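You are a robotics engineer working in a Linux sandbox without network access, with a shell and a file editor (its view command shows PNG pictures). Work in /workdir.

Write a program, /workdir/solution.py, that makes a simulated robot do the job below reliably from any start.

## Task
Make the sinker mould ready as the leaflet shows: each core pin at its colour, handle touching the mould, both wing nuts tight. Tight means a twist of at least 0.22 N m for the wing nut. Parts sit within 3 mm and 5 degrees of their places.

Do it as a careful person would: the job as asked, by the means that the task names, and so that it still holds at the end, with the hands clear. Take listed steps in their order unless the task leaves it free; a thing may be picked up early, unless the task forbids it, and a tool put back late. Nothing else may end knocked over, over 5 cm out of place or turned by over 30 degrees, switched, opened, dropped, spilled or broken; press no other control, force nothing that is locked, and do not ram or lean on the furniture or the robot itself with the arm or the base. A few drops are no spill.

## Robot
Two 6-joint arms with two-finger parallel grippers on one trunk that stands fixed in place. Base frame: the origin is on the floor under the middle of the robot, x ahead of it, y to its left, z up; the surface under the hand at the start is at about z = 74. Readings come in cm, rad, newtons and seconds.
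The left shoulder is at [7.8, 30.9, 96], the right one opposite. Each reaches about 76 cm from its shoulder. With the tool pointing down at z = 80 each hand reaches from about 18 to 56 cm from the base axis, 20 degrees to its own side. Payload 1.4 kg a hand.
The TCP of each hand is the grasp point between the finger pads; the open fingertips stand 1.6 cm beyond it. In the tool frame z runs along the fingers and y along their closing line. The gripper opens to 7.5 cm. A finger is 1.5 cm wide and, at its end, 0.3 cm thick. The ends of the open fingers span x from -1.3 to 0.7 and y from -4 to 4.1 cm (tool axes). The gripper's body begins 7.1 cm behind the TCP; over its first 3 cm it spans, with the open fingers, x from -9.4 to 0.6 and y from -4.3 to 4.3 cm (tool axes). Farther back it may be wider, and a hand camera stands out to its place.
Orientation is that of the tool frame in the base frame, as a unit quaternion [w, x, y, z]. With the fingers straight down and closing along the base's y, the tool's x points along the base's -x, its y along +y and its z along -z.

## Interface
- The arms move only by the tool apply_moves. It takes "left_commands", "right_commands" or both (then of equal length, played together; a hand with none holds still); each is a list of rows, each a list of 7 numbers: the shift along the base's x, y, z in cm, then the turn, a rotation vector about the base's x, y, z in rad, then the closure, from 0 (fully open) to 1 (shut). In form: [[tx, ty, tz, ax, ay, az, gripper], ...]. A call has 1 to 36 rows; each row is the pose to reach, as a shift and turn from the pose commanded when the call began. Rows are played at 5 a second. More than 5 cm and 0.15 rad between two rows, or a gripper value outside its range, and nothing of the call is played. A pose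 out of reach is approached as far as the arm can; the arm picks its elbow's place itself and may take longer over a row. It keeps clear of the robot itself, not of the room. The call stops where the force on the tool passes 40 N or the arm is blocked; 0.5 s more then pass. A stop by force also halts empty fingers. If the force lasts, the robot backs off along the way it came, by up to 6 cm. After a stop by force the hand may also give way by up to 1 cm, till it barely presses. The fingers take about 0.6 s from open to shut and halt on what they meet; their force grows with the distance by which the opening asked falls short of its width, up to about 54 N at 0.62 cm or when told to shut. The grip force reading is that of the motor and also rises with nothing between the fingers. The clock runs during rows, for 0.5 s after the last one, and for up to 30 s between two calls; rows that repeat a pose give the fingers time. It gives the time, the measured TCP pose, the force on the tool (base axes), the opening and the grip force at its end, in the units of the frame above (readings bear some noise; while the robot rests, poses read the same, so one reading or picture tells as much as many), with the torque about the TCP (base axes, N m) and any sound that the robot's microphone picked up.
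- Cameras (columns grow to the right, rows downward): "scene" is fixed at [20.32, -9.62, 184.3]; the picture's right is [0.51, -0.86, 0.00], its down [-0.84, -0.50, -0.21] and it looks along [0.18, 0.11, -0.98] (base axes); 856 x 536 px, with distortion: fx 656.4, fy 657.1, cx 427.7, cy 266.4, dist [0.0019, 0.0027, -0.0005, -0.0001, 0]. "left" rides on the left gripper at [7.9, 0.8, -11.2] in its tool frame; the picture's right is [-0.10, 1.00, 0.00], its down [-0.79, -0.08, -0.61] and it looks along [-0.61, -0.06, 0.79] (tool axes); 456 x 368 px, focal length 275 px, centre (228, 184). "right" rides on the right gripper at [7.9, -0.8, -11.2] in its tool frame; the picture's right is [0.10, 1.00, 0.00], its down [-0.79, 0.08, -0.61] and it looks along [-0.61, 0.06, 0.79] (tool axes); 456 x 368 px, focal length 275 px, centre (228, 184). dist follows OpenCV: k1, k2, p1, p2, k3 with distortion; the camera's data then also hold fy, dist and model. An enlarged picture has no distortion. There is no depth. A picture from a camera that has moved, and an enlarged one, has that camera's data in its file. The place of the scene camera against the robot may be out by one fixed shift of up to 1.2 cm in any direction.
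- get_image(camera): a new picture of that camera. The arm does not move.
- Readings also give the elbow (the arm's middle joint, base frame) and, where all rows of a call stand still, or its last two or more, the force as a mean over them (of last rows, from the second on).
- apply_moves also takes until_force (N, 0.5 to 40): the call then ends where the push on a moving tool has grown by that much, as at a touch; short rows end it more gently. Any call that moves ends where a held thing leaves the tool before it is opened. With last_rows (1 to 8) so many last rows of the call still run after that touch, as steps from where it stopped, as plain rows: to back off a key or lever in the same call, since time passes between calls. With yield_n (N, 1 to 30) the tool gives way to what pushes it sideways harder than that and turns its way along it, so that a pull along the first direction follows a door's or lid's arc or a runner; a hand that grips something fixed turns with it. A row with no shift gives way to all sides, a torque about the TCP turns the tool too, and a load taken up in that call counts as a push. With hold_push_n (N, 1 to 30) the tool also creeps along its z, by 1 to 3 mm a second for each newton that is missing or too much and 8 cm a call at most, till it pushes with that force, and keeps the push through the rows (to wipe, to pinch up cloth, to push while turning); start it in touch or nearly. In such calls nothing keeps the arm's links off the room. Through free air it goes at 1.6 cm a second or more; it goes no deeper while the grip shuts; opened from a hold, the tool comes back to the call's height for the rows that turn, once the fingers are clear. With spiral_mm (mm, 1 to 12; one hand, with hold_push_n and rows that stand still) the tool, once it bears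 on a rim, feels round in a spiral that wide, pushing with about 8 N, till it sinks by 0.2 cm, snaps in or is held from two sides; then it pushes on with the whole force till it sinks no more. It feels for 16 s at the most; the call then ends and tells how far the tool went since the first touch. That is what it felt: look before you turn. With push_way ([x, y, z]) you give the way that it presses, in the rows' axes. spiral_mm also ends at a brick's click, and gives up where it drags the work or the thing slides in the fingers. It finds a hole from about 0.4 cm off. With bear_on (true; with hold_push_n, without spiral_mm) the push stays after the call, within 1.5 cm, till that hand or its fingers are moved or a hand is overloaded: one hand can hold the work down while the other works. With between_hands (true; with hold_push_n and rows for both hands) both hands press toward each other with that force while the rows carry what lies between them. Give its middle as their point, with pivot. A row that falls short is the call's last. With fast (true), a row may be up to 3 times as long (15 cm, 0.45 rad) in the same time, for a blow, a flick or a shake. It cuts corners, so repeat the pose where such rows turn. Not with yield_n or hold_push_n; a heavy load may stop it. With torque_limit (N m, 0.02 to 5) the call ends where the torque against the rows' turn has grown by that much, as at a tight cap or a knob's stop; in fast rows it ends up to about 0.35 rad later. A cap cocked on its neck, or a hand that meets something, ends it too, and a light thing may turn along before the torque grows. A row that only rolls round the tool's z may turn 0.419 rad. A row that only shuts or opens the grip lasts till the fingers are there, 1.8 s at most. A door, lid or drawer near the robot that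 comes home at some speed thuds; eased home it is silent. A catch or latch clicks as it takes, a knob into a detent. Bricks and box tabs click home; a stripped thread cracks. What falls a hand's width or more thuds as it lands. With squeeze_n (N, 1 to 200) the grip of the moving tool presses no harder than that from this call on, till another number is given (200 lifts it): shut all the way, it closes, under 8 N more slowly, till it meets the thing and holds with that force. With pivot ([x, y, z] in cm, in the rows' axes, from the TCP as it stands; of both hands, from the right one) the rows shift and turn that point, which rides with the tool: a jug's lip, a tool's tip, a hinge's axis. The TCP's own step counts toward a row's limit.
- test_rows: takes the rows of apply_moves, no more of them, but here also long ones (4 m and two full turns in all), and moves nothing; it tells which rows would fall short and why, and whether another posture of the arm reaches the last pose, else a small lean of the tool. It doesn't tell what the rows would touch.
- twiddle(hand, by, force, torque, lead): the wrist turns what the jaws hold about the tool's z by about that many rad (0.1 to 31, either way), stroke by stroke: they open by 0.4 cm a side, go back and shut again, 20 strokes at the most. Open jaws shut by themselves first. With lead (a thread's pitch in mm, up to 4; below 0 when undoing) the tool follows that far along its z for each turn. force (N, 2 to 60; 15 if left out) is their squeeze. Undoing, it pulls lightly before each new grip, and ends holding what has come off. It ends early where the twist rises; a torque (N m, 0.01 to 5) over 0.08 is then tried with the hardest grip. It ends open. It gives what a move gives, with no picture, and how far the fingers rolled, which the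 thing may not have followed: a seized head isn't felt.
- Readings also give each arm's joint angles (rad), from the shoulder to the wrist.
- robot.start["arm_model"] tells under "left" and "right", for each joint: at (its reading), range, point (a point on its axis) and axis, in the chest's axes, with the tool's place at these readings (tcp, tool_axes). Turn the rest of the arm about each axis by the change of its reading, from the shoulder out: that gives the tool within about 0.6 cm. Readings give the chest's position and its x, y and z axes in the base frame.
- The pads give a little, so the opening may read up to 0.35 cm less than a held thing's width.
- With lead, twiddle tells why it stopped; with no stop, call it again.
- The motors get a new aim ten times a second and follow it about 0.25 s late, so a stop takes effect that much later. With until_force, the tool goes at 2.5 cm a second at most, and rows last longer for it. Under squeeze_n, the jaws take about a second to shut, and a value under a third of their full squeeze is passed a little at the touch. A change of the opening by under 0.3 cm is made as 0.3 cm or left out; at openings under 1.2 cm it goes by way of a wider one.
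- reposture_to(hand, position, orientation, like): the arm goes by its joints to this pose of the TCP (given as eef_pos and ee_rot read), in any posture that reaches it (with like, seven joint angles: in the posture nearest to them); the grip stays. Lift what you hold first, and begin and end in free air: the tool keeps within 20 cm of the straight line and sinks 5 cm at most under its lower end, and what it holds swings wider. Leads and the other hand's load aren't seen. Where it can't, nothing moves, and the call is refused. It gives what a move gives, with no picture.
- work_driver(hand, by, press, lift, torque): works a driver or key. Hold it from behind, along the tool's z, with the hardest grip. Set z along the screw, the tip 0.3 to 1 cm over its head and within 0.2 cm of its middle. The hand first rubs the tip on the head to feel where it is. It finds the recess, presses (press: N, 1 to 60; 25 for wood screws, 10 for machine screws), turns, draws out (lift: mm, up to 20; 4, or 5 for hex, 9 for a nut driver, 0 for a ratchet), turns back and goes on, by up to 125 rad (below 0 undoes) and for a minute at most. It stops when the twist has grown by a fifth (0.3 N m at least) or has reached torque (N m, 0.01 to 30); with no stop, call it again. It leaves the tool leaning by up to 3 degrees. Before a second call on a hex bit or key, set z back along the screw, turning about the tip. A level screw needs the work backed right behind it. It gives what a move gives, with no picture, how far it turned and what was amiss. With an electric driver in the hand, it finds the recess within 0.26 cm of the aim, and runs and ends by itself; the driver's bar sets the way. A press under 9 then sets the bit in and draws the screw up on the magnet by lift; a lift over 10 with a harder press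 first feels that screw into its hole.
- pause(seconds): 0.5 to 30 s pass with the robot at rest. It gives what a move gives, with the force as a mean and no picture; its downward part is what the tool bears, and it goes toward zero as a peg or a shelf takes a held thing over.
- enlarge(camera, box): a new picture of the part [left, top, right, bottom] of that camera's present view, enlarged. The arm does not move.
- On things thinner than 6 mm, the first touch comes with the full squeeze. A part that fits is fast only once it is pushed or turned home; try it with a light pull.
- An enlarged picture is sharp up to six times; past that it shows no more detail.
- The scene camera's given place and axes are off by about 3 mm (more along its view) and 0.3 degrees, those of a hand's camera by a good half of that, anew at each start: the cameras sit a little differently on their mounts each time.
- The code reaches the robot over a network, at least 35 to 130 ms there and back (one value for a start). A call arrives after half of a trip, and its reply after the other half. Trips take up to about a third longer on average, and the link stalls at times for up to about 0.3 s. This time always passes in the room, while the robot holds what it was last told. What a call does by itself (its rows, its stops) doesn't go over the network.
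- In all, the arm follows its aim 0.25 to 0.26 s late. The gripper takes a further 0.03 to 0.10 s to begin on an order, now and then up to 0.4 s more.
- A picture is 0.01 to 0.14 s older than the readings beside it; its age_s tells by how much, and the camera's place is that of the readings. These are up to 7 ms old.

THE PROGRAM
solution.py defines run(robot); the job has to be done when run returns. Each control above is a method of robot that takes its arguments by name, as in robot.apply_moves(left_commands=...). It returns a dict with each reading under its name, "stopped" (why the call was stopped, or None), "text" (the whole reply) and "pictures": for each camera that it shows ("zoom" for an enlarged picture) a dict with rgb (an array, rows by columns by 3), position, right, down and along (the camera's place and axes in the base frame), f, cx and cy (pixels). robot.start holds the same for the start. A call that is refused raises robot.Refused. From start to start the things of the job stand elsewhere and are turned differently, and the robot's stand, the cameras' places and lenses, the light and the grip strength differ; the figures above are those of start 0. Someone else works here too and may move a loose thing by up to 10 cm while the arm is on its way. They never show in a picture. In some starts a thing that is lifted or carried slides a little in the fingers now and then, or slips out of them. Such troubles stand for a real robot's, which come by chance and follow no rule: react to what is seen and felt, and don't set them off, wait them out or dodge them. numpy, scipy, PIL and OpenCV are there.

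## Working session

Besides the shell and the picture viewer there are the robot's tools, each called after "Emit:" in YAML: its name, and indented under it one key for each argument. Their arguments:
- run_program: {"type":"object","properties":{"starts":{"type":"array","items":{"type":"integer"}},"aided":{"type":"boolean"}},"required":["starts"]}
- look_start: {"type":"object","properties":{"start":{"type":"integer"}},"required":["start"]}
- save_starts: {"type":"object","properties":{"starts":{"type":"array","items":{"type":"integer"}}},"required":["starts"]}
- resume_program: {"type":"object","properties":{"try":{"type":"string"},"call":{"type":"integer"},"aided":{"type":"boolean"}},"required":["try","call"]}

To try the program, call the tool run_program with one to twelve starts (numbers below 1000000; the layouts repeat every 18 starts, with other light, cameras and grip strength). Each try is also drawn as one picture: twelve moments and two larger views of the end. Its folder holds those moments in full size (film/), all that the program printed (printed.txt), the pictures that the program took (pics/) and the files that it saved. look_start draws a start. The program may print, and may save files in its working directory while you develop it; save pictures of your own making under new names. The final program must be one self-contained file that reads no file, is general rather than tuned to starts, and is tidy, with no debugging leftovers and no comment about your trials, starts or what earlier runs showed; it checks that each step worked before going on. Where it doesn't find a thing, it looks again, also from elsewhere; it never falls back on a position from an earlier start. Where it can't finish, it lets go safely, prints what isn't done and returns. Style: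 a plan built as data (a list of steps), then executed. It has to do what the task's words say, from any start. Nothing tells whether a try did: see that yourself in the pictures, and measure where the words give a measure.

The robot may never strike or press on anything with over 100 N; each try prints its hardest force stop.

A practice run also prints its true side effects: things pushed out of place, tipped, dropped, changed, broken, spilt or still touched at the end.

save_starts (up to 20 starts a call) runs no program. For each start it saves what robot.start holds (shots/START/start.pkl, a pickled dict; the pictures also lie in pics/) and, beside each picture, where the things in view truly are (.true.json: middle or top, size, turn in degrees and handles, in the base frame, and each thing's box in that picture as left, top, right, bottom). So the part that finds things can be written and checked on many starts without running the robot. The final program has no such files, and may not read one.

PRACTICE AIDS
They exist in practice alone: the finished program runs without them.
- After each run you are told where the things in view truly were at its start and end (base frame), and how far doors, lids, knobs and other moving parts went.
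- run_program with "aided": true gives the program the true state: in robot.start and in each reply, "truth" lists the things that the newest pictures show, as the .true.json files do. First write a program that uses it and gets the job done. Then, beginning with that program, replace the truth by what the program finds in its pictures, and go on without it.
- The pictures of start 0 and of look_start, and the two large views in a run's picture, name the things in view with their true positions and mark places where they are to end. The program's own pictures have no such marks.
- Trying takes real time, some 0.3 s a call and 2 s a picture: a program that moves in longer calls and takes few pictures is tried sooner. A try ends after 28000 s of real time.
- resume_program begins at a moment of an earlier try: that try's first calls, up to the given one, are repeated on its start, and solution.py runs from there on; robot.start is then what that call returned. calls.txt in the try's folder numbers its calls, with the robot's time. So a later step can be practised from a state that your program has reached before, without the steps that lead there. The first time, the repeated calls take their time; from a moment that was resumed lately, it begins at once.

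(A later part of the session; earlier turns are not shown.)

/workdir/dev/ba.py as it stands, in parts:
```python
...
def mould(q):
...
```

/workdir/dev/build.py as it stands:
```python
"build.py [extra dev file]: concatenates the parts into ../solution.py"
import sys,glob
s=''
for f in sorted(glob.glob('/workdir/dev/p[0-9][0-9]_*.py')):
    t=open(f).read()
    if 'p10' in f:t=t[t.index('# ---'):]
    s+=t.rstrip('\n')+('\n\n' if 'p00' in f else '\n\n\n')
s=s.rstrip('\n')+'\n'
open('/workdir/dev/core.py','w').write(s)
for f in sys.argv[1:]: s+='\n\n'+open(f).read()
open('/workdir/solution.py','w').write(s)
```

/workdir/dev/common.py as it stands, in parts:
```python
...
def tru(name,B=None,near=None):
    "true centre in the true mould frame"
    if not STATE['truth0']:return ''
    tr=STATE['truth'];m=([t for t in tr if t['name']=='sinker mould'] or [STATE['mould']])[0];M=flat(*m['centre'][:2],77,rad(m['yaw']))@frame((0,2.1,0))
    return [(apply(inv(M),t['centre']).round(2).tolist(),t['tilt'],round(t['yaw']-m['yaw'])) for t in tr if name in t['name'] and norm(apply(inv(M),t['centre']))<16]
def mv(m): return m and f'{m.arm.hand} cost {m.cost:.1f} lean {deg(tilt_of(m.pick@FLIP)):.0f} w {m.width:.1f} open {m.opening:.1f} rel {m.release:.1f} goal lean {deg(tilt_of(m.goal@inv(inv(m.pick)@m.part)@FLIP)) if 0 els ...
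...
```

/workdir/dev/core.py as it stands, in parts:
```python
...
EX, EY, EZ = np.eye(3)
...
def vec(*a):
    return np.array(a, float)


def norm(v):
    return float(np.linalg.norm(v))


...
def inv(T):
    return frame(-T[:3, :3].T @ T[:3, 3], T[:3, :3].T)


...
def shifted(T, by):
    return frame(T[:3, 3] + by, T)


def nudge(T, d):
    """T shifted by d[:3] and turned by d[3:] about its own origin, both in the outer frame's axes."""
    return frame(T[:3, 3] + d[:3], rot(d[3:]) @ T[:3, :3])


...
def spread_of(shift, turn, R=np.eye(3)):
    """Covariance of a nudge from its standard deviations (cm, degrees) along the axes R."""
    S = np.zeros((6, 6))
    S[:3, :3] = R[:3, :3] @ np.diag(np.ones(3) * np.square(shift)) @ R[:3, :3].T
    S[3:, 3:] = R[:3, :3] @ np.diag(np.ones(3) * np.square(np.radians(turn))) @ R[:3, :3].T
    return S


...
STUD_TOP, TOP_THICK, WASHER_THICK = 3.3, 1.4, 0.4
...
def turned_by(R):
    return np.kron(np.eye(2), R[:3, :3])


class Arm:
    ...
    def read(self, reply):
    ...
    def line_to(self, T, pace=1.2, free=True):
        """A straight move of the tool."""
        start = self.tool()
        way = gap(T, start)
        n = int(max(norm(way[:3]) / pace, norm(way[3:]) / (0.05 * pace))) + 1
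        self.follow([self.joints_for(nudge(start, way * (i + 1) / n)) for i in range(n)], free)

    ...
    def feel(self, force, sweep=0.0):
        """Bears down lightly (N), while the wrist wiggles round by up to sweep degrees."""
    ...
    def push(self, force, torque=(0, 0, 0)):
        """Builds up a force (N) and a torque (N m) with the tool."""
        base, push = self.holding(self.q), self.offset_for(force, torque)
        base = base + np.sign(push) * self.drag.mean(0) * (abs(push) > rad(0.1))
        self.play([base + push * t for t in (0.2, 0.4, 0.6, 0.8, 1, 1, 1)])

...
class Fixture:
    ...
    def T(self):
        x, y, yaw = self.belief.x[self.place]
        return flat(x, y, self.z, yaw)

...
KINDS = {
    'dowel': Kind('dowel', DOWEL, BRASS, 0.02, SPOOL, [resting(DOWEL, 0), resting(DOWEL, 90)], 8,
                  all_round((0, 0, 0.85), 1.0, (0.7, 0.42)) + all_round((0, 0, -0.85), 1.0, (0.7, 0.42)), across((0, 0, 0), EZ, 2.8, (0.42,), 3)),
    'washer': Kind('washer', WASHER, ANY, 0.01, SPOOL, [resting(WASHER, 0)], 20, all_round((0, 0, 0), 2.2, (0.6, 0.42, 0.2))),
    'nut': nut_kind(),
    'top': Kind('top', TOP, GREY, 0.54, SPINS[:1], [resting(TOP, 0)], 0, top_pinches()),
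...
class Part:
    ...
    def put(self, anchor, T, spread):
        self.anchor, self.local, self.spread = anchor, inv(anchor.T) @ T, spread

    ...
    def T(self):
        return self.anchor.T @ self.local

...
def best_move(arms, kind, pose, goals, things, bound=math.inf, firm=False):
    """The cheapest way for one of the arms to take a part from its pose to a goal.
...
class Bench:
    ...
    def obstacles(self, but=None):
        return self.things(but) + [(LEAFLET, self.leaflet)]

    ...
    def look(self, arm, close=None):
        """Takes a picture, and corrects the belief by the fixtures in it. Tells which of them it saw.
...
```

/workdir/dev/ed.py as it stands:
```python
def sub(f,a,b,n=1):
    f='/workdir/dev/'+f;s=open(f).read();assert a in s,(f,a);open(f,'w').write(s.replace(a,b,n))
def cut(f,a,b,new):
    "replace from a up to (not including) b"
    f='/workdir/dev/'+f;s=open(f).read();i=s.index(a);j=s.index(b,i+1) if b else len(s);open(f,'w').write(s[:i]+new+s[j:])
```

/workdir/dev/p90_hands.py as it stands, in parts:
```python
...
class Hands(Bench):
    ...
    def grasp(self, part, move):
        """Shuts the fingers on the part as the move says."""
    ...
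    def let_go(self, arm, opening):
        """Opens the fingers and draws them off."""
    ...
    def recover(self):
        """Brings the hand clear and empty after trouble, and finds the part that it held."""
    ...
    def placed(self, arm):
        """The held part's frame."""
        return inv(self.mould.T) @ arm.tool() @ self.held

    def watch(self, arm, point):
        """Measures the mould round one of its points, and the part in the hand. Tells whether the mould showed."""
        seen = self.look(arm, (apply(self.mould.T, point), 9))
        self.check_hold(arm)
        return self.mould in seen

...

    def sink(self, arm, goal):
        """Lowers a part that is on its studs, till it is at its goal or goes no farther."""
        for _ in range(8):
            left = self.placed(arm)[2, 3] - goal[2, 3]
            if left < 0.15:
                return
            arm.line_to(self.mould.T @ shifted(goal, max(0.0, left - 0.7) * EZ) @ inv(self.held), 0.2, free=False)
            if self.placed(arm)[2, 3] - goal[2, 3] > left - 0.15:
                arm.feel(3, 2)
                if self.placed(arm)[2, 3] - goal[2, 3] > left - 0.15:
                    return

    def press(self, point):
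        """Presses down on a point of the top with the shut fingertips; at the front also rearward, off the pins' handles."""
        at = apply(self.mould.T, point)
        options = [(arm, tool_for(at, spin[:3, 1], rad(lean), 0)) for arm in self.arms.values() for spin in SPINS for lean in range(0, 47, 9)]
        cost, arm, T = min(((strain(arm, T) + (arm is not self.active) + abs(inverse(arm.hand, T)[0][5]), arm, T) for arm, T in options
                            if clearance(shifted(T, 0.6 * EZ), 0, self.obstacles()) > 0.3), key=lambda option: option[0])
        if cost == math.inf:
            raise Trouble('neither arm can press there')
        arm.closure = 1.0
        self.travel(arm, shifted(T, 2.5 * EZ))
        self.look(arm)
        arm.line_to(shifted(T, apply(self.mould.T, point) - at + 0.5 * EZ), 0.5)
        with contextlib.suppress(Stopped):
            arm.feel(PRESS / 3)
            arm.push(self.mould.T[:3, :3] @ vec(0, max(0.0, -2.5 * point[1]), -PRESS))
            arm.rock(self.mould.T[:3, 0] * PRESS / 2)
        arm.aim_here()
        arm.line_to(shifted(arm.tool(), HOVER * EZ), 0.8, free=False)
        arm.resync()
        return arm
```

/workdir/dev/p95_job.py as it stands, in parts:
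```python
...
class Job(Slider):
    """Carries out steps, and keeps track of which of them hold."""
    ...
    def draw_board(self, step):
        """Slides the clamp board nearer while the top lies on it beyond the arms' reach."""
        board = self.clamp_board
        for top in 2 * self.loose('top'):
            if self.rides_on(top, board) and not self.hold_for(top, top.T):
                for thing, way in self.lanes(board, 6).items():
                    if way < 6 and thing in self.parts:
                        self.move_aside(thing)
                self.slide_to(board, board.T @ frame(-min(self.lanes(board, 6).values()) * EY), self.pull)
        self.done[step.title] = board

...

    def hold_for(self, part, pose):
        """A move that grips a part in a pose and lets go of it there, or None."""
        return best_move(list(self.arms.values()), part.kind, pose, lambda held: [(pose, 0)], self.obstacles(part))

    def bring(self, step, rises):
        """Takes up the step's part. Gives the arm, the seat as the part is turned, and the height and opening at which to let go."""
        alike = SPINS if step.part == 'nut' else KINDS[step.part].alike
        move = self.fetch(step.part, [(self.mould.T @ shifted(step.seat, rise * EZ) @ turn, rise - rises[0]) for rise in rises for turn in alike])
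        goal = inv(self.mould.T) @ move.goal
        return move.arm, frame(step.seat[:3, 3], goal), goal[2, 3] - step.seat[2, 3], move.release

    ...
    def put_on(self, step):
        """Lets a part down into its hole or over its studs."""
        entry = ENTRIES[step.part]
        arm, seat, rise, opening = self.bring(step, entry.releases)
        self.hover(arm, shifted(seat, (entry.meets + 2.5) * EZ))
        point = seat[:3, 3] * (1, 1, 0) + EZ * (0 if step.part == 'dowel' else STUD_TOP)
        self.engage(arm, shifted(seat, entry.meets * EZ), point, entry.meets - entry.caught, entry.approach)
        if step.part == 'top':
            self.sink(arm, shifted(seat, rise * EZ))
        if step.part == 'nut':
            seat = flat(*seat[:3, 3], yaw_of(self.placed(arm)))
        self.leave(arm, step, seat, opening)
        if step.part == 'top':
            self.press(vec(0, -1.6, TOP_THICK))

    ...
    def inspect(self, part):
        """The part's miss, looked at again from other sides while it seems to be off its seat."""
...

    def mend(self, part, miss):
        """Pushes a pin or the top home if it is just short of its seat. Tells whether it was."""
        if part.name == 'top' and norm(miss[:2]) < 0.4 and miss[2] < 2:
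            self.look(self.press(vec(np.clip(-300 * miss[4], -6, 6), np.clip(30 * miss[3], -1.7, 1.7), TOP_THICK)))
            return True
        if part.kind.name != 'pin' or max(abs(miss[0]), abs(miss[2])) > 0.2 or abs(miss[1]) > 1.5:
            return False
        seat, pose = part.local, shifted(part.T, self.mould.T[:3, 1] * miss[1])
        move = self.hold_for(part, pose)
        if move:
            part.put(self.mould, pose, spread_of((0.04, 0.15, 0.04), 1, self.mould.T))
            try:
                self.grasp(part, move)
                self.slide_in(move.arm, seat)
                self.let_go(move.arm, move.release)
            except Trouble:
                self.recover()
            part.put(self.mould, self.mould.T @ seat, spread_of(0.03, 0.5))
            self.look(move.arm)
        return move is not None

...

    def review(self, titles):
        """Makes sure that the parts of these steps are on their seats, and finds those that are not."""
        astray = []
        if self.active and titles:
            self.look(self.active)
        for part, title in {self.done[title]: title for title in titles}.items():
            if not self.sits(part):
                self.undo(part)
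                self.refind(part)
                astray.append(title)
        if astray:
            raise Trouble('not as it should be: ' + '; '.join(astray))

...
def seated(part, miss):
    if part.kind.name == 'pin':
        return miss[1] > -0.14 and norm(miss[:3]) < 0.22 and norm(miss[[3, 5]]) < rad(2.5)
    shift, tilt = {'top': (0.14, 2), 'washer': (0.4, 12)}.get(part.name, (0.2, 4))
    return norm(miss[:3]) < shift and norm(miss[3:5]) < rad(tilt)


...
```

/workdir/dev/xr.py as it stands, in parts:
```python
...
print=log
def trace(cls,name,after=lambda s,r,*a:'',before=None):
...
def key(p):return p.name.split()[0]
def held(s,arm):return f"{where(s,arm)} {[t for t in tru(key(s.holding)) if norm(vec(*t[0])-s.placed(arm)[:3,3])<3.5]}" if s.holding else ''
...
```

```bash
cd /workdir/dev; cat > e.py <<'EOF'
from ed import *
cut('p90_hands.py','    def sink(self, arm, goal):','    def press(','''    def sink(self, arm, goal):
        """Lowers the top on its studs till it is at its goal or goes no farther, bearing it rearward past the pins' handles."""
        for _ in range(8):
            left = self.placed(arm)[2, 3] - goal[2, 3]
            if left < 0.15:
                return
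            arm.line_to(self.mould.T @ shifted(goal, vec(0, 0.5, max(0.0, left - 0.7))) @ inv(self.held), 0.2, free=False)
            if self.placed(arm)[2, 3] - goal[2, 3] > left - 0.15:
                arm.push(self.mould.T[:3, :3] @ vec(0, 4, -1))
                arm.feel(3, 2)
                if self.placed(arm)[2, 3] - goal[2, 3] > left - 0.15:
                    return

''')
sub('p95_job.py','''        if step.part == 'top':
            self.press(vec(0, -1.6, TOP_THICK))
''','')
cut('p95_job.py','    def hold_for(','    def bring(','''    def hold_for(self, part, pose, goal, firm=False):
        """A move that grips a part in a pose and lets go of it at a goal, or None."""
        return best_move(list(self.arms.values()), part.kind, pose, lambda held: [(goal, 0)], self.obstacles(part), firm=firm)

''')
sub('p95_job.py','self.hold_for(top, top.T)','self.hold_for(top, top.T, top.T)')
cut('p95_job.py','    def mend(self','    def review(','''    def ease_down(self, arm, seat):
        """Levels the top in the hand over the pins' handles, and lowers it."""
        arm.payload = KINDS['top'].mass
        for _ in range(2):
            arm.line_to(self.mould.T @ shifted(seat, vec(0, 0.2, 1.3)) @ inv(self.held), 0.25, free=False)
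            self.watch(arm, seat[:3, 3])
        self.sink(arm, shifted(seat, 0.2 * EZ))

    def regrip(self, part, miss, rise, method):
        """Grips a part that is off its seat, and brings it to so high over that by a method. Tells whether an arm could."""
        seat, pose = part.local, nudge(part.T, turned_by(self.mould.T) @ miss)
        move = self.hold_for(part, pose, shifted(part.T, rise * EZ), firm=True)
        if move:
            part.put(self.mould, pose, spread_of((0.04, 0.15, 0.08), 1, self.mould.T))
            try:
                self.grasp(part, move)
                method(move.arm, seat)
                self.let_go(move.arm, move.release)
            except Trouble:
                self.recover()
            part.put(self.mould, self.mould.T @ seat, spread_of(0.03, 0.5))
            self.look(move.arm)
        return move is not None

    def mend(self, part, miss, attempt):
        """Brings a pin or the top home if it is just short of its seat. Tells whether that was tried."""
        if part.name == 'top' and norm(miss[:2]) < 0.4 and miss[2] < 2:
            if attempt > 1 or not self.regrip(part, miss, 0.2, self.ease_down):
                self.look(self.press(vec(np.clip(-300 * miss[4], -6, 6), np.clip(30 * miss[3], -1.7, 1.7), TOP_THICK)))
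            return True
        short = part.kind.name == 'pin' and max(abs(miss[0]), abs(miss[2])) < 0.2 and abs(miss[1]) < 1.5
        return short and self.regrip(part, miss * (0, 1, 0, 0, 0, 0), 0, self.slide_in)

    def sits(self, part):
        """Whether the part is on its seat, after some mending if it needs that and is not clamped."""
        miss = self.inspect(part)
        for attempt in range(0 if any(step.method is Job.tighten and step.title in self.done for step in self.plan) else 5):
            if not seated(part, miss) and self.mend(part, miss, attempt):
                miss = self.inspect(part)
        return seated(part, miss / 2)

''')
EOF
python e.py; cat > x7.py <<'EOF'
class Done(BaseException):pass
def stop(s,step):raise Done
Job.return_board=stop
trace(Job,'grasp',lambda s,r,p,m:mv(m)+' '+held(s,m.arm))
trace(Job,'watch',lambda s,r,arm,*a:held(s,arm)+str([t[0][1] for t in tru('pin')]))
_run2=run
def run(robot):
    try:_run2(robot)
    except Done:
        t=open('log.txt').read();t=t[t.index('< engage'):]
        builtins.print('\n'.join(l[:190] for l in t.split('\n') if any(k in l for k in('sink','stopped','grasp','watch','miss top','X ','press'))),[t[0][1] for t in tru('pin')])
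EOF
python build.py xr.py x7.py
```

```text
(no output)
```

Emit:
resume_program:
  try: "038_start17"
  call: 562
  aided: true

```text
start 17: the program ran to its end; ended at 738 s after 112 calls; force stops 0; side effects: none; picture: runs/041_start17/film.png
truly, at the start (base frame, cm): sinker mould middle [45.5, 6.1, 77.1], turned -92.0 degrees; blue core pin middle [49.9, 39.7, 76.8], turned -83.0 degrees; red core pin middle [49.5, 43.3, 76.8], turned -83.0 degrees; yellow core pin middle [49.0, 46.9, 76.8], turned -83.0 degrees; red core pin middle [51.3, 29.0, 76.8], turned -83.0 degrees; blue core pin middle [50.4, 36.2, 76.8], turned -83.0 degrees; yellow core pin middle [50.8, 32.6, 76.8], turned -83.0 degrees; brass dowel middle [58.1, 43.0, 76.6], turned 97.0 degrees; brass dowel middle [67.7, 31.2, 75.4], turned -142.0 degrees; mould top middle [53.6, -27.3, 76.9], turned -94.0 degrees; thick washer middle [45.4, -16.6, 76.1], turned 86.0 degrees; thick washer middle [45.0, -21.6, 76.1], turned 86.0 degrees; wing nut middle [39.1, -26.8, 75.0], turned 50.0 degrees; wing nut middle [38.1, -39.8, 74.9], turned -66.0 degrees; pin board middle [51.4, 38.1, 75.5], turned -83.0 degrees; clamp board middle [49.1, -26.9, 75.2], turned -94.0 degrees
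truly, at the end (base frame, cm): sinker mould middle [45.5, 6.1, 77.1], turned -92.0 degrees; blue core pin middle [46.2, 1.5, 77.0], turned -92.0 degrees; red core pin middle [46.2, 4.6, 77.0], turned -91.0 degrees; yellow core pin middle [46.4, 7.6, 77.0], turned -92.0 degrees; red core pin middle [46.4, 10.6, 77.0], turned -92.0 degrees; blue core pin middle [46.5, 13.5, 77.0], turned -92.0 degrees; yellow core pin middle [46.1, -1.5, 77.0], turned -91.0 degrees; brass dowel middle [49.5, 15.8, 76.8], turned 94.0 degrees; mould top middle [47.6, 6.0, 77.7], turned -92.0 degrees; thick washer middle [45.4, -16.6, 76.1], turned 86.0 degrees; thick washer middle [45.0, -21.6, 76.1], turned 86.0 degrees; wing nut middle [39.1, -26.8, 75.0], turned 50.0 degrees; wing nut middle [38.1, -39.8, 74.9], turned -66.0 degrees; pin board middle [51.4, 38.1, 75.5], turned -83.0 degrees; leaflet middle [76.9, 6.5, 87.3], turned -84.0 degrees; clamp board middle [49.1, -26.9, 75.2], turned -94.0 degrees
[622 45s] < sink [ 0.22 -0.01  0.43] z-axis [-0.01  0.02  1.  ] F [-2.1 -2.1 -2.8] [([0.13, -0.09, 1.2], 1, 0)] 
[627 48s] < miss top None [([0.03, -0.1, 0.7], 0, 0)] 
[629 50s] < miss top [ 0.02 -0.02 -0.04][-0.5  0.3  0. ] [([0.03, -0.1, 0.7], 0, 0)] 
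[658 64s] < grasp left cost 2.8 lean 24 w 1.4 open 3.1 rel 2.8 goal lean 0 [-1.46 -2.94 -0.09] z-axis [ 0.01  1.   -0.03] F [-0.1 -1.3  0.7] [([-1.52, -1.45, 0.0], 2, 0)] 
[662 66s] < watch [-1.57 -2.72 -0.06] z-axis [ 0.    1.   -0.05] F [-7.5  2.1 -2.2] [([-1.53, -1.25, 0.0], 2, 0)][-1.24, -1.35, -1.25, -1.36, -1.36, -1.24]  [-1.24, -1.35, -1.25, -1.36, -1.36, -1.24]
```

```bash
cd /workdir/dev; cat >> xr.py <<'EOF'
trace(Job,'regrip',lambda s,r,p,*a:f'{p.name} {r} {tru(key(p))}')
EOF
sed -i "s/'press','mend',/'press','regrip',/" S; python build.py xr.py
```

```text
(no output)
```

Emit:
run_program:
  starts: [4,5,28,29,32,18,20,33,26,30]
  aided: true

```text
start 4: the program ran to its end; ended at 1710 s after 1289 calls; force stops 0; side effects: none; picture: runs/042_start4/film.png
truly, at the start (base frame, cm): sinker mould middle [44.4, -5.5, 77.1], turned -99.0 degrees; blue core pin middle [46.9, 25.6, 76.8], turned -87.0 degrees; red core pin middle [46.7, 29.2, 76.8], turned -87.0 degrees; yellow core pin middle [46.5, 32.8, 76.8], turned -87.0 degrees; red core pin middle [47.5, 14.8, 76.8], turned -87.0 degrees; blue core pin middle [47.1, 22.0, 76.8], turned -87.0 degrees; yellow core pin middle [47.3, 18.4, 76.8], turned -87.0 degrees; brass dowel middle [55.3, 28.3, 76.6], turned 93.0 degrees; brass dowel middle [40.8, 12.1, 76.6], turned -24.0 degrees; mould top middle [57.9, -39.8, 76.9], turned -93.0 degrees; thick washer middle [49.5, -29.2, 76.1], turned 87.0 degrees; thick washer middle [49.2, -34.2, 76.1], turned 87.0 degrees; wing nut middle [39.5, -38.7, 75.0], turned 76.0 degrees; wing nut middle [50.1, -49.3, 76.2], turned 41.0 degrees; pin board middle [48.3, 23.9, 75.5], turned -87.0 degrees; clamp board middle [53.4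, -39.5, 75.2], turned -93.0 degrees
truly, at the end (base frame, cm): sinker mould middle [44.4, -5.5, 77.1], turned -99.0 degrees; blue core pin middle [46.3, 1.8, 77.0], turned -99.0 degrees; red core pin middle [45.0, -7.1, 77.0], turned -98.0 degrees; yellow core pin middle [44.1, -13.0, 77.0], turned -99.0 degrees; red core pin middle [45.9, -1.1, 77.0], turned -98.0 degrees; blue core pin middle [44.6, -10.0, 77.0], turned -99.0 degrees; yellow core pin middle [45.5, -4.1, 77.0], turned -99.0 degrees; brass dowel middle [46.6, -15.7, 76.8], turned -26.0 degrees; mould top middle [46.5, -5.7, 77.7], turned -99.0 degrees; thick washer middle [47.5, 5.5, 78.6], turned 112.0 degrees; thick washer middle [44.1, -17.0, 78.6], turned 98.0 degrees; wing nut middle [44.2, -17.0, 79.8], turned 157.0 degrees; wing nut middle [47.6, 5.6, 79.8], turned 6.0 degrees; clamp board middle [53.4, -39.5, 75.2], turned -93.0 degrees; pin board middle [48.3, 23.9, 75.5], turned -87.0 degrees
calls 1289 real 1158 s cpu 90
[1289 1158s] The mould is ready.

start 5: the program ran to its end; ended at 1870 s after 1328 calls; force stops 0; side effects: none; picture: runs/042_start5/film.png
truly, at the start (base frame, cm): sinker mould middle [46.5, -5.7, 77.1], turned -93.0 degrees; blue core pin middle [45.8, 29.0, 76.8], turned -88.0 degrees; red core pin middle [45.7, 32.6, 76.8], turned -88.0 degrees; yellow core pin middle [45.6, 36.2, 76.8], turned -88.0 degrees; red core pin middle [46.2, 18.2, 76.8], turned -88.0 degrees; blue core pin middle [45.9, 25.4, 76.8], turned -88.0 degrees; yellow core pin middle [46.1, 21.8, 76.8], turned -88.0 degrees; brass dowel middle [38.2, 35.5, 76.6], turned -79.0 degrees; mould top middle [54.7, -35.9, 76.9], turned -90.0 degrees; thick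 washer middle [45.8, -25.9, 76.1], turned 90.0 degrees; thick washer middle [45.8, -30.9, 76.1], turned 90.0 degrees; wing nut middle [39.8, -38.6, 75.0], turned 47.0 degrees; wing nut middle [37.4, -47.9, 75.0], turned -33.0 degrees; pin board middle [47.2, 27.2, 75.5], turned -88.0 degrees; clamp board middle [50.2, -35.9, 75.2], turned -90.0 degrees
truly, at the end (base frame, cm): sinker mould middle [45.5, -6.1, 77.1], turned -88.0 degrees; blue core pin middle [46.2, 1.4, 77.0], turned -88.0 degrees; red core pin middle [46.5, -7.6, 77.0], turned -88.0 degrees; yellow core pin middle [46.7, -13.6, 77.0], turned -88.0 degrees; red core pin middle [46.3, -1.6, 77.0], turned -88.0 degrees; blue core pin middle [46.6, -10.6, 77.0], turned -88.0 degrees; yellow core pin middle [46.4, -4.6, 77.0], turned -88.0 degrees; brass dowel middle [48.9, 3.8, 76.8], turned 94.0 degrees; brass dowel middle [49.6, -15.8, 76.8], turned -129.0 degrees; mould top middle [47.6, -6.1, 77.7], turned -88.0 degrees; thick washer middle [47.4, -17.5, 78.6], turned 91.0 degrees; thick washer middle [46.6, 5.3, 78.6], turned 137.0 degrees; wing nut middle [47.4, -17.5, 79.8], turned 13.0 degrees; wing nut middle [46.7, 5.3, 79.8], turned 13.0 degrees; clamp board middle [50.2, -35.9, 75.2], turned -90.0 degrees; pin board middle [47.2, 27.2, 75.5], turned -88.0 degrees
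calls 1328 real 1205 s cpu 89
[1328 1205s] The mould is ready.

start 28: the program ran to its end; ended at 1889 s after 1427 calls; force stops 0; side effects: none; picture: runs/042_start28/film.png
truly, at the start (base frame, cm): sinker mould middle [49.2, -5.2, 77.1], turned -92.0 degrees; blue core pin middle [51.0, 27.3, 76.8], turned -79.0 degrees; red core pin middle [50.3, 30.8, 76.8], turned -79.0 degrees; yellow core pin middle [49.6, 34.3, 76.8], turned -79.0 degrees; red core pin middle [53.1, 16.7, 76.8], turned -79.0 degrees; blue core pin middle [51.7, 23.7, 76.8], turned -79.0 degrees; yellow core pin middle [52.4, 20.2, 76.8], turned -79.0 degrees; brass dowel middle [58.9, 31.1, 76.6], turned 101.0 degrees; brass dowel middle [48.4, 13.0, 76.6], turned 48.0 degrees; mould top middle [57.5, -36.0, 76.9], turned -94.0 degrees; thick washer middle [49.3, -25.4, 76.1], turned 86.0 degrees; thick washer middle [48.9, -30.4, 76.1], turned 86.0 degrees; wing nut middle [39.6, -35.8, 75.0], turned 131.0 degrees; wing nut middle [40.4, -53.5, 75.0], turned 77.0 degrees; pin board middle [52.6, 25.8, 75.5], turned -79.0 degrees; clamp board middle [53.0, -35.7, 75.2], turned -94.0 degrees
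truly, at the end (base frame, cm): sinker mould middle [48.4, -5.2, 77.1], turned -96.0 degrees; blue core pin middle [48.8, -9.8, 77.0], turned -96.0 degrees; red core pin middle [49.1, -6.8, 77.0], turned -96.0 degrees; yellow core pin middle [48.4, -12.7, 77.0], turned -96.0 degrees; red core pin middle [49.7, -0.8, 77.0], turned -96.0 degrees; blue core pin middle [50.0, 2.1, 77.0], turned -96.0 degrees; yellow core pin middle [49.4, -3.8, 77.0], turned -96.0 degrees; brass dowel middle [51.1, -15.3, 76.8], turned 51.0 degrees; brass dowel middle [53.1, 4.2, 76.8], turned -62.0 degrees; mould top middle [50.5, -5.5, 77.7], turned -96.0 degrees; thick washer middle [51.0, 5.9, 78.6], turned 115.0 degrees; thick washer middle [48.7, -16.7, 78.6], turned 69.0 degrees; wing nut middle [51.1, 6.0, 79.8], turned -171.0 degrees; wing nut middle [48.7, -16.7, 79.8], turned 161.0 degrees; clamp board middle [53.0, -35.7, 75.2], turned -94.0 degrees; pin board middle [52.6, 25.8, 75.5], turned -79.0 degrees
calls 1427 real 1258 s cpu 95
[1427 1258s] The mould is ready.

start 29: the program ran to its end; ended at 1942 s after 1376 calls; force stops 0; side effects: none; picture: runs/042_start29/film.png
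truly, at the start (base frame, cm): sinker mould middle [50.6, -4.8, 77.1], turned -85.0 degrees; blue core pin middle [51.8, 26.6, 76.8], turned -86.0 degrees; red core pin middle [51.5, 30.2, 76.8], turned -86.0 degrees; yellow core pin middle [51.3, 33.8, 76.8], turned -86.0 degrees; red core pin middle [52.6, 15.8, 76.8], turned -86.0 degrees; blue core pin middle [52.1, 23.0, 76.8], turned -86.0 degrees; yellow core pin middle [52.3, 19.4, 76.8], turned -86.0 degrees; brass dowel middle [60.1, 29.4, 76.6], turned 94.0 degrees; brass dowel middle [38.6, 21.6, 75.4], turned -25.0 degrees; mould top middle [52.7, -35.7, 76.9], turned -71.0 degrees; thick washer middle [40.9, -29.1, 76.1], turned 109.0 degrees; thick washer middle [42.5, -33.8, 76.1], turned 109.0 degrees; wing nut middle [38.9, -42.8, 75.0], turned 29.0 degrees; wing nut middle [45.4, -48.0, 76.2], turned -47.0 degrees; clamp board middle [48.4, -37.1, 75.2], turned -71.0 degrees; pin board middle [53.2, 24.9, 75.5], turned -86.0 degrees
truly, at the end (base frame, cm): sinker mould middle [50.2, -4.7, 77.1], turned -79.0 degrees; blue core pin middle [51.8, -9.0, 77.0], turned -80.0 degrees; red core pin middle [51.3, -6.1, 77.0], turned -79.0 degrees; yellow core pin middle [52.3, -12.0, 77.0], turned -80.0 degrees; red core pin middle [50.2, -0.2, 77.0], turned -79.0 degrees; blue core pin middle [49.6, 2.8, 77.0], turned -79.0 degrees; yellow core pin middle [50.7, -3.1, 77.0], turned -80.0 degrees; brass dowel middle [55.6, -13.7, 76.8], turned 67.0 degrees; mould top middle [52.2, -4.4, 77.7], turned -79.0 degrees; thick washer middle [53.7, -15.7, 78.6], turned 116.0 degrees; thick washer middle [49.6, 6.7, 78.6], turned 158.0 degrees; wing nut middle [53.7, -15.6, 79.8], turned 8.0 degrees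; wing nut middle [49.5, 6.8, 79.8], turned 20.0 degrees; clamp board middle [48.1, -37.7, 75.2], turned -72.0 degrees; pin board middle [53.2, 24.9, 75.5], turned -86.0 degrees
calls 1376 real 1264 s cpu 90
[1376 1264s] The mould is ready.

start 32: the program ran to its end; ended at 1878 s after 1351 calls; force stops 0; side effects: none; picture: runs/042_start32/film.png
truly, at the start (base frame, cm): sinker mould middle [48.4, -4.5, 77.1], turned -85.0 degrees; blue core pin middle [46.8, 25.4, 76.8], turned -89.0 degrees; red core pin middle [46.7, 29.0, 76.8], turned -89.0 degrees; yellow core pin middle [46.7, 32.6, 76.8], turned -89.0 degrees; red core pin middle [47.0, 14.6, 76.8], turned -89.0 degrees; blue core pin middle [46.9, 21.8, 76.8], turned -89.0 degrees; yellow core pin middle [46.9, 18.2, 76.8], turned -89.0 degrees; brass dowel middle [55.3, 27.8, 76.6], turned 91.0 degrees; brass dowel middle [37.2, 3.1, 75.4], turned 25.0 degrees; mould top middle [55.9, -36.1, 76.9], turned -89.0 degrees; thick washer middle [46.7, -26.3, 76.1], turned 91.0 degrees; thick washer middle [46.8, -31.3, 76.1], turned 91.0 degrees; wing nut middle [45.3, -35.9, 76.2], turned 48.0 degrees; wing nut middle [49.8, -50.6, 75.0], turned -167.0 degrees; pin board middle [48.1, 23.6, 75.5], turned -89.0 degrees; clamp board middle [51.4, -36.2, 75.2], turned -89.0 degrees
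truly, at the end (base frame, cm): sinker mould middle [47.1, -4.2, 77.1], turned -90.0 degrees; blue core pin middle [48.0, 3.3, 77.0], turned -90.0 degrees; red core pin middle [47.9, -5.7, 77.0], turned -90.0 degrees; yellow core pin middle [47.8, -11.6, 77.0], turned -90.0 degrees; red core pin middle [47.9, 0.3, 77.0], turned -90.0 degrees; blue core pin middle [47.9, -8.6, 77.0], turned -91.0 degrees; yellow core pin middle [47.9, -2.7, 77.0], turned -90.0 degrees; brass dowel middle [50.9, 5.6, 76.8], turned 101.0 degrees; brass dowel middle [50.7, -14.0, 76.8], turned -11.0 degrees; mould top middle [49.3, -4.2, 77.7], turned -90.0 degrees; thick washer middle [48.6, 7.2, 78.6], turned 135.0 degrees; thick washer middle [48.5, -15.6, 78.6], turned 44.0 degrees; wing nut middle [48.7, 7.2, 79.8], turned 11.0 degrees; wing nut middle [48.5, -15.6, 79.8], turned -59.0 degrees; clamp board middle [51.4, -36.2, 75.2], turned -89.0 degrees; pin board middle [48.1, 23.6, 75.5], turned -89.0 degrees
calls 1351 real 1243 s cpu 95
[1351 1243s] The mould is ready.

start 18: the program ran to its end; ended at 1907 s after 1419 calls; force stops 0; side effects: none; picture: runs/042_start18/film.png
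truly, at the start (base frame, cm): sinker mould middle [46.7, -4.0, 77.1], turned -92.0 degrees; blue core pin middle [48.0, 27.7, 76.8], turned -90.0 degrees; red core pin middle [48.0, 31.3, 76.8], turned -90.0 degrees; yellow core pin middle [48.0, 34.9, 76.8], turned -90.0 degrees; red core pin middle [47.9, 16.9, 76.8], turned -90.0 degrees; blue core pin middle [48.0, 24.1, 76.8], turned -90.0 degrees; yellow core pin middle [47.9, 20.5, 76.8], turned -90.0 degrees; brass dowel middle [41.0, 37.7, 76.6], turned 139.0 degrees; mould top middle [52.0, -36.5, 76.9], turned -98.0 degrees; thick washer middle [44.4, -25.3, 76.1], turned 82.0 degrees; thick washer middle [43.7, -30.3, 76.1], turned 82.0 degrees; wing nut middle [37.1, -37.2, 74.8], turned 77.0 degrees; wing nut middle [43.2, -47.1, 76.2], turned 52.0 degrees; clamp board middle [47.5, -35.9, 75.2], turned -98.0 degrees; pin board middle [49.3, 25.9, 75.5], turned -90.0 degrees
truly, at the end (base frame, cm): sinker mould middle [46.6, -4.1, 77.1], turned -92.0 degrees; blue core pin middle [47.3, -8.6, 77.0], turned -93.0 degrees; red core pin middle [47.4, -5.7, 77.0], turned -92.0 degrees; yellow core pin middle [47.2, -11.6, 77.0], turned -92.0 degrees; red core pin middle [47.7, 0.4, 77.0], turned -92.0 degrees; blue core pin middle [47.8, 3.3, 77.0], turned -92.0 degrees; yellow core pin middle [47.6, -2.6, 77.0], turned -92.0 degrees; brass dowel middle [49.9, -14.0, 76.8], turned 54.0 degrees; brass dowel middle [50.8, 5.5, 76.8], turned 120.0 degrees; mould top middle [48.8, -4.2, 77.7], turned -92.0 degrees; thick washer middle [48.6, 7.2, 78.6], turned 120.0 degrees; thick washer middle [47.6, -15.6, 78.6], turned 103.0 degrees; wing nut middle [47.6, -15.6, 79.8], turned 164.0 degrees;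 wing nut middle [48.6, 7.2, 79.8], turned 24.0 degrees; clamp board middle [47.5, -35.9, 75.2], turned -98.0 degrees; pin board middle [49.3, 25.9, 75.5], turned -90.0 degrees
calls 1419 real 1263 s cpu 97
[1419 1263s] The mould is ready.

start 20: the program ran to its end; ended at 1924 s after 1401 calls; force stops 0; side effects: none; picture: runs/042_start20/film.png
truly, at the start (base frame, cm): sinker mould middle [49.4, -6.0, 77.1], turned -94.0 degrees; blue core pin middle [50.8, 29.3, 76.8], turned -89.0 degrees; red core pin middle [50.7, 32.9, 76.8], turned -89.0 degrees; yellow core pin middle [50.7, 36.5, 76.8], turned -89.0 degrees; red core pin middle [51.0, 18.5, 76.8], turned -89.0 degrees; blue core pin middle [50.9, 25.7, 76.8], turned -89.0 degrees; yellow core pin middle [51.0, 22.1, 76.8], turned -89.0 degrees; brass dowel middle [59.3, 31.6, 76.6], turned 91.0 degrees; brass dowel middle [37.8, 8.3, 75.4], turned -82.0 degrees; mould top middle [53.6, -36.1, 76.9], turned -79.0 degrees; thick washer middle [42.8, -28.0, 76.1], turned 101.0 degrees; thick washer middle [43.8, -32.9, 76.1], turned 101.0 degrees; wing nut middle [45.1, -39.8, 76.2], turned -79.0 degrees; wing nut middle [41.7, -49.1, 75.3], turned 164.0 degrees; clamp board middle [49.2, -37.0, 75.2], turned -79.0 degrees; pin board middle [52.1, 27.5, 75.5], turned -89.0 degrees
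truly, at the end (base frame, cm): sinker mould middle [50.1, -5.7, 77.1], turned -88.0 degrees; blue core pin middle [51.1, -10.2, 77.0], turned -88.0 degrees; red core pin middle [51.0, -7.1, 77.0], turned -88.0 degrees; yellow core pin middle [51.2, -13.1, 77.0], turned -88.0 degrees; red core pin middle [50.8, -1.2, 77.0], turned -88.0 degrees; blue core pin middle [50.7, 1.8, 77.0], turned -88.0 degrees; yellow core pin middle [50.9, -4.2, 77.0], turned -88.0 degrees; brass dowel middle [54.1, -15.4, 76.8], turned 46.0 degrees; mould top middle [52.3, -5.6, 77.7], turned -88.0 degrees; thick washer middle [51.2, 5.7, 78.6], turned 151.0 degrees; thick washer middle [52.0, -17.1, 78.6], turned 169.0 degrees; wing nut middle [51.2, 5.7, 79.8], turned 10.0 degrees; wing nut middle [52.0, -17.1, 79.8], turned -119.0 degrees; clamp board middle [49.2, -37.0, 75.2], turned -79.0 degrees; pin board middle [52.1, 27.5, 75.5], turned -89.0 degrees
calls 1401 real 1264 s cpu 89
[1401 1264s] The mould is ready.

start 33: the program ran to its end; ended at 2036 s after 1474 calls; force stops 0; side effects: none; picture: runs/042_start33/film.png
truly, at the start (base frame, cm): sinker mould middle [55.1, 1.2, 77.1], turned -92.0 degrees; blue core pin middle [54.6, 34.9, 76.8], turned -113.0 degrees; red core pin middle [56.0, 38.2, 76.8], turned -113.0 degrees; yellow core pin middle [57.4, 41.5, 76.8], turned -113.0 degrees; red core pin middle [50.4, 24.9, 76.8], turned -113.0 degrees; blue core pin middle [53.2, 31.5, 76.8], turned -113.0 degrees; yellow core pin middle [51.8, 28.2, 76.8], turned -113.0 degrees; brass dowel middle [63.3, 33.6, 76.6], turned 67.0 degrees; brass dowel middle [41.1, 14.3, 75.4], turned -88.0 degrees; mould top middle [63.5, -28.5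, 76.9], turned -89.0 degrees; thick washer middle [54.3, -18.7, 76.1], turned 91.0 degrees; thick washer middle [54.4, -23.7, 76.1], turned 91.0 degrees; wing nut middle [47.9, -26.3, 74.9], turned 81.0 degrees; wing nut middle [51.7, -47.7, 75.0], turned 60.0 degrees; pin board middle [55.1, 32.7, 75.5], turned -113.0 degrees; clamp board middle [59.0, -28.6, 75.2], turned -89.0 degrees
truly, at the end (base frame, cm): sinker mould middle [54.4, 1.0, 77.1], turned -86.0 degrees; blue core pin middle [55.5, -3.4, 77.0], turned -86.0 degrees; red core pin middle [55.4, -0.4, 77.0], turned -86.0 degrees; yellow core pin middle [55.8, -6.4, 77.0], turned -86.0 degrees; red core pin middle [54.9, 5.5, 77.0], turned -86.0 degrees; blue core pin middle [54.7, 8.5, 77.0], turned -86.0 degrees; yellow core pin middle [55.1, 2.5, 77.0], turned -86.0 degrees; brass dowel middle [58.8, -8.5, 76.8], turned 15.0 degrees; mould top middle [56.5, 1.2, 77.7], turned -86.0 degrees; thick washer middle [55.0, 12.4, 78.6], turned 121.0 degrees; thick washer middle [56.6, -10.4, 78.6], turned 78.0 degrees; wing nut middle [56.6, -10.3, 79.8], turned -129.0 degrees; wing nut middle [55.1, 12.4, 79.8], turned -179.0 degrees; pin board middle [55.1, 32.7, 75.5], turned -113.0 degrees; clamp board middle [59.0, -28.6, 75.2], turned -89.0 degrees
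calls 1474 real 1339 s cpu 103
[1474 1339s] The mould is ready.

start 26: the program ran to its end; ended at 2059 s after 1482 calls; force stops 1, the hardest at 40 N; side effects: none; picture: runs/042_start26/film.png
truly, at the start (base frame, cm): sinker mould middle [54.5, 4.6, 77.1], turned -93.0 degrees; blue core pin middle [53.5, 39.2, 76.8], turned -88.0 degrees; red core pin middle [53.4, 42.8, 76.8], turned -88.0 degrees; yellow core pin middle [53.3, 46.4, 76.8], turned -88.0 degrees; red core pin middle [53.8, 28.4, 76.8], turned -88.0 degrees; blue core pin middle [53.6, 35.6, 76.8], turned -88.0 degrees; yellow core pin middle [53.7, 32.0, 76.8], turned -88.0 degrees; brass dowel middle [61.9, 41.6, 76.6], turned 92.0 degrees; brass dowel middle [64.6, 9.2, 75.4], turned -52.0 degrees; mould top middle [56.2, -27.7, 76.9], turned -65.0 degrees; thick washer middle [43.7, -22.5, 76.1], turned 115.0 degrees; thick washer middle [45.9, -27.0, 76.1], turned 115.0 degrees; wing nut middle [47.5, -32.9, 76.2], turned -54.0 degrees; wing nut middle [52.3, -47.2, 74.8], turned -170.0 degrees; clamp board middle [52.1, -29.6, 75.2], turned -65.0 degrees; pin board middle [54.8, 37.4, 75.5], turned -88.0 degrees
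truly, at the end (base frame, cm): sinker mould middle [53.4, 4.6, 77.1], turned -88.0 degrees; blue core pin middle [54.0, 12.1, 77.0], turned -88.0 degrees; red core pin middle [54.3, 3.1, 77.0], turned -88.0 degrees; yellow core pin middle [54.2, 6.1, 77.0], turned -88.0 degrees; red core pin middle [54.1, 9.1, 77.0], turned -88.0 degrees; blue core pin middle [54.4, 0.1, 77.0], turned -88.0 degrees; yellow core pin middle [54.5, -2.9, 77.0], turned -89.0 degrees; brass dowel middle [56.8, 14.5, 76.8], turned 80.0 degrees; brass dowel middle [57.3, -5.1, 76.8], turned -77.0 degrees; mould top middle [55.5, 4.6, 77.7], turned -88.0 degrees; thick washer middle [54.5, 16.0, 78.6], turned 166.0 degrees; thick washer middle [55.2, -6.8, 78.6], turned 123.0 degrees; wing nut middle [54.6, 16.0, 79.8], turned 19.0 degrees; wing nut middle [55.2, -6.7, 79.8], turned 60.0 degrees; pin board middle [54.8, 37.4, 75.5], turned -88.0 degrees; clamp board middle [52.1, -29.6, 75.2], turned -65.0 degrees
calls 1482 real 1314 s cpu 114
[1482 1314s] The mould is ready.

start 30: the program ran to its end; ended at 2015 s after 1495 calls; force stops 0; side effects: none; picture: runs/042_start30/film.png
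truly, at the start (base frame, cm): sinker mould middle [55.6, -0.5, 77.1], turned -90.0 degrees; blue core pin middle [55.9, 33.2, 76.8], turned -86.0 degrees; red core pin middle [55.7, 36.8, 76.8], turned -86.0 degrees; yellow core pin middle [55.4, 40.4, 76.8], turned -86.0 degrees; red core pin middle [56.7, 22.4, 76.8], turned -86.0 degrees; blue core pin middle [56.2, 29.6, 76.8], turned -86.0 degrees; yellow core pin middle [56.4, 26.0, 76.8], turned -86.0 degrees; brass dowel middle [64.3, 36.0, 76.6], turned 94.0 degrees; brass dowel middle [65.5, -5.5, 75.4], turned 73.0 degrees; mould top middle [60.1, -34.2, 76.9], turned -86.0 degrees; thick washer middle [50.4, -24.8, 76.1], turned 94.0 degrees; thick washer middle [50.8, -29.8, 76.1], turned 94.0 degrees; wing nut middle [45.9, -36.3, 75.3], turned 19.0 degrees; wing nut middle [51.9, -39.6, 76.2], turned 70.0 degrees; clamp board middle [55.6, -34.5, 75.2], turned -86.0 degrees; pin board middle [57.4, 31.5, 75.5], turned -86.0 degrees
truly, at the end (base frame, cm): sinker mould middle [53.5, 0.1, 77.1], turned -93.0 degrees; blue core pin middle [54.8, 7.5, 77.0], turned -93.0 degrees; red core pin middle [54.3, -1.5, 77.0], turned -93.0 degrees; yellow core pin middle [54.0, -7.4, 77.0], turned -93.0 degrees; red core pin middle [54.6, 4.5, 77.0], turned -93.0 degrees; blue core pin middle [54.1, -4.4, 77.0], turned -93.0 degrees; yellow core pin middle [54.5, 1.5, 77.0], turned -93.0 degrees; brass dowel middle [57.8, 9.6, 76.8], turned 30.0 degrees; brass dowel middle [56.7, -9.9, 76.8], turned 8.0 degrees; mould top middle [55.7, 0.0, 77.7], turned -93.0 degrees; thick washer middle [55.6, 11.3, 78.6], turned 131.0 degrees; thick washer middle [54.3, -11.4, 78.6], turned 86.0 degrees; wing nut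 middle [54.3, -11.4, 79.8], turned 57.0 degrees; wing nut middle [55.7, 11.4, 79.8], turned 18.0 degrees; clamp board middle [55.6, -34.5, 75.2], turned -86.0 degrees; pin board middle [57.4, 31.5, 75.5], turned -86.0 degrees
calls 1495 real 1328 s cpu 102
[1495 1328s] The mould is ready.
```

```bash
cd /workdir/dev; cp /workdir/solution.py /workdir/dev/good_042.py; ./S 042
```

```text
== 042_start18 1419 calls 1263s
  (SURP2,rec3) 108:mw (SURP2,drag2,check2) 146:ld 201:rd 267:mw 267:1 307:2 351:3 412:4 464:5 525:6 611:tw 611:to 680:cb 680:lw 729:rw 779:ln 834:rn (set_d1) 928:lnT (take_14,tq2) 1125:rnT (take_14,tq2) 1340:mi (SURP2,drag2,check2) 
  1419 The mould is ready.
== 042_start20 1401 calls 1264s
  (rec3) 108:mw (SURP2,drag2,check2) 148:ld 207:rd 261:mw 261:1 312:2 360:3 409:4 457:5 506:6 569:tw 569:to 662:cb 662:lw 744:rw 800:ln 852:rn 911:lnT (take_14,tq2) 1109:rnT (take_14,tq2) 1320:mi (SURP2,drag2,check2) 
  1401 The mould is ready.
== 042_start26 1482 calls 1314s
  (rec3) 116:mw (SURP3,drag3,check3) 182:ld 239:rd 300:mw 300:1 342:2 388:3 447:4 490:5 537:6 584:tw 584:to (set_d1) 679:cb 679:lw 740:rw 789:ln 848:rn (set_d2) 957:lnT (take_14,tq2) 1162:rnT (take_14,tq2) 1376:mi (SURP1,drag1,check1) 
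  1410 apply_moves stopped in row 3 (left hand): the force on the tool passed its limit at 40 N (the readings are
   (SURP2,drag2,check2) 
  1482 The mould is ready.
== 042_start28 1427 calls 1258s
  (rec3) 116:mw (SURP2,drag2,check2) 155:ld (touch2) 269:rd 311:mw 311:1 360:2 419:3 475:4 529:5 578:6 630:tw 630:to (regri1) 737:cb 737:lw 797:rw 837:ln 884:rn 947:lnT (take_14,tq2) 1147:rnT (take_14,tq2) 1344:mi (SURP2,drag2,check2) 
  1427 The mould is ready.
== 042_start29 1376 calls 1264s
  (rec3) 108:mw (SURP3,drag3,check3) 171:ld 206:rd 265:mw 265:1 319:2 376:3 417:4 461:5 511:6 558:tw 558:to (regri1) 664:cb 664:lw 723:rw 766:ln 821:rn 880:lnT (take_14,tq2) 1096:rnT (take_13,tq2) 1289:mi (SURP2,drag2,check2) 
  1376 The mould is ready.
== 042_start30 1495 calls 1328s
  (rec3) 116:mw (SURP3,drag3,check3) 189:ld (rec1) 
  198 left dowel in its hole: the dowel is not where it was
   202:ld (rec1) 
  218 left dowel in its hole: the dowel is not where it was
   (check1) 229:ld 282:rd 335:mw 335:1 400:2 466:3 512:4 578:5 635:6 695:tw 695:to (regri1) 794:cb 794:lw 852:rw 894:ln 939:rn 1008:lnT (take_14,tq2) 1212:rnT (take_14,tq2) 1409:mi (SURP2,drag2,check2) 
  1495 The mould is ready.
== 042_start32 1351 calls 1243s
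  (rec3) 108:mw (SURP2,drag2,check2) 146:ld 194:rd (touch1) 264:mw 264:1 316:2 357:3 402:4 448:5 511:6 577:tw 577:to 647:cb 647:lw 692:rw 730:ln 786:rn (set_d1) 871:lnT (take_14,tq2) 1075:rnT (take_14,tq2) 1287:mi (SURP1,drag1,check1) 
  1351 The mould is ready.
== 042_start33 1474 calls 1339s
  (rec3) 108:mw (SURP2,drag2,check2) 151:ld 199:rd 244:mw (SURP2,drag2,check2) 282:1 327:2 371:3 439:4 495:5 558:6 615:tw 615:to (regri1) 718:cb 718:lw 777:rw 820:ln (rec2) 
  841 left nut on its stud: the nut is not where it was
   845:ln 910:rn (set_d1) 994:lnT (take_14,tq2) 1187:rnT (take_14,tq2) 1390:mi (SURP2,drag2,check2) 
  1474 The mould is ready.
== 042_start4 1289 calls 1158s
  (rec3) 116:mw 116:ld 170:rd 220:mw 220:1 288:2 336:3 394:4 449:5 499:6 558:tw 558:to 627:cb 627:lw 671:rw 721:ln 775:rn 844:lnT (take_14,tq2) 1039:rnT (take_14,tq2) 1233:mi 
  1289 The mould is ready.
== 042_start5 1328 calls 1205s
  (rec3) 108:mw (SURP2,drag2,check2) 145:ld 190:rd 266:mw 266:1 323:2 374:3 427:4 487:5 533:6 588:tw 588:to 661:cb 661:lw 718:rw 769:ln 817:rn 879:lnT (take_14,tq2) 1075:rnT (take_13,tq2) 1269:mi (SURP1,drag1,check1) 
  1328 The mould is ready.
```

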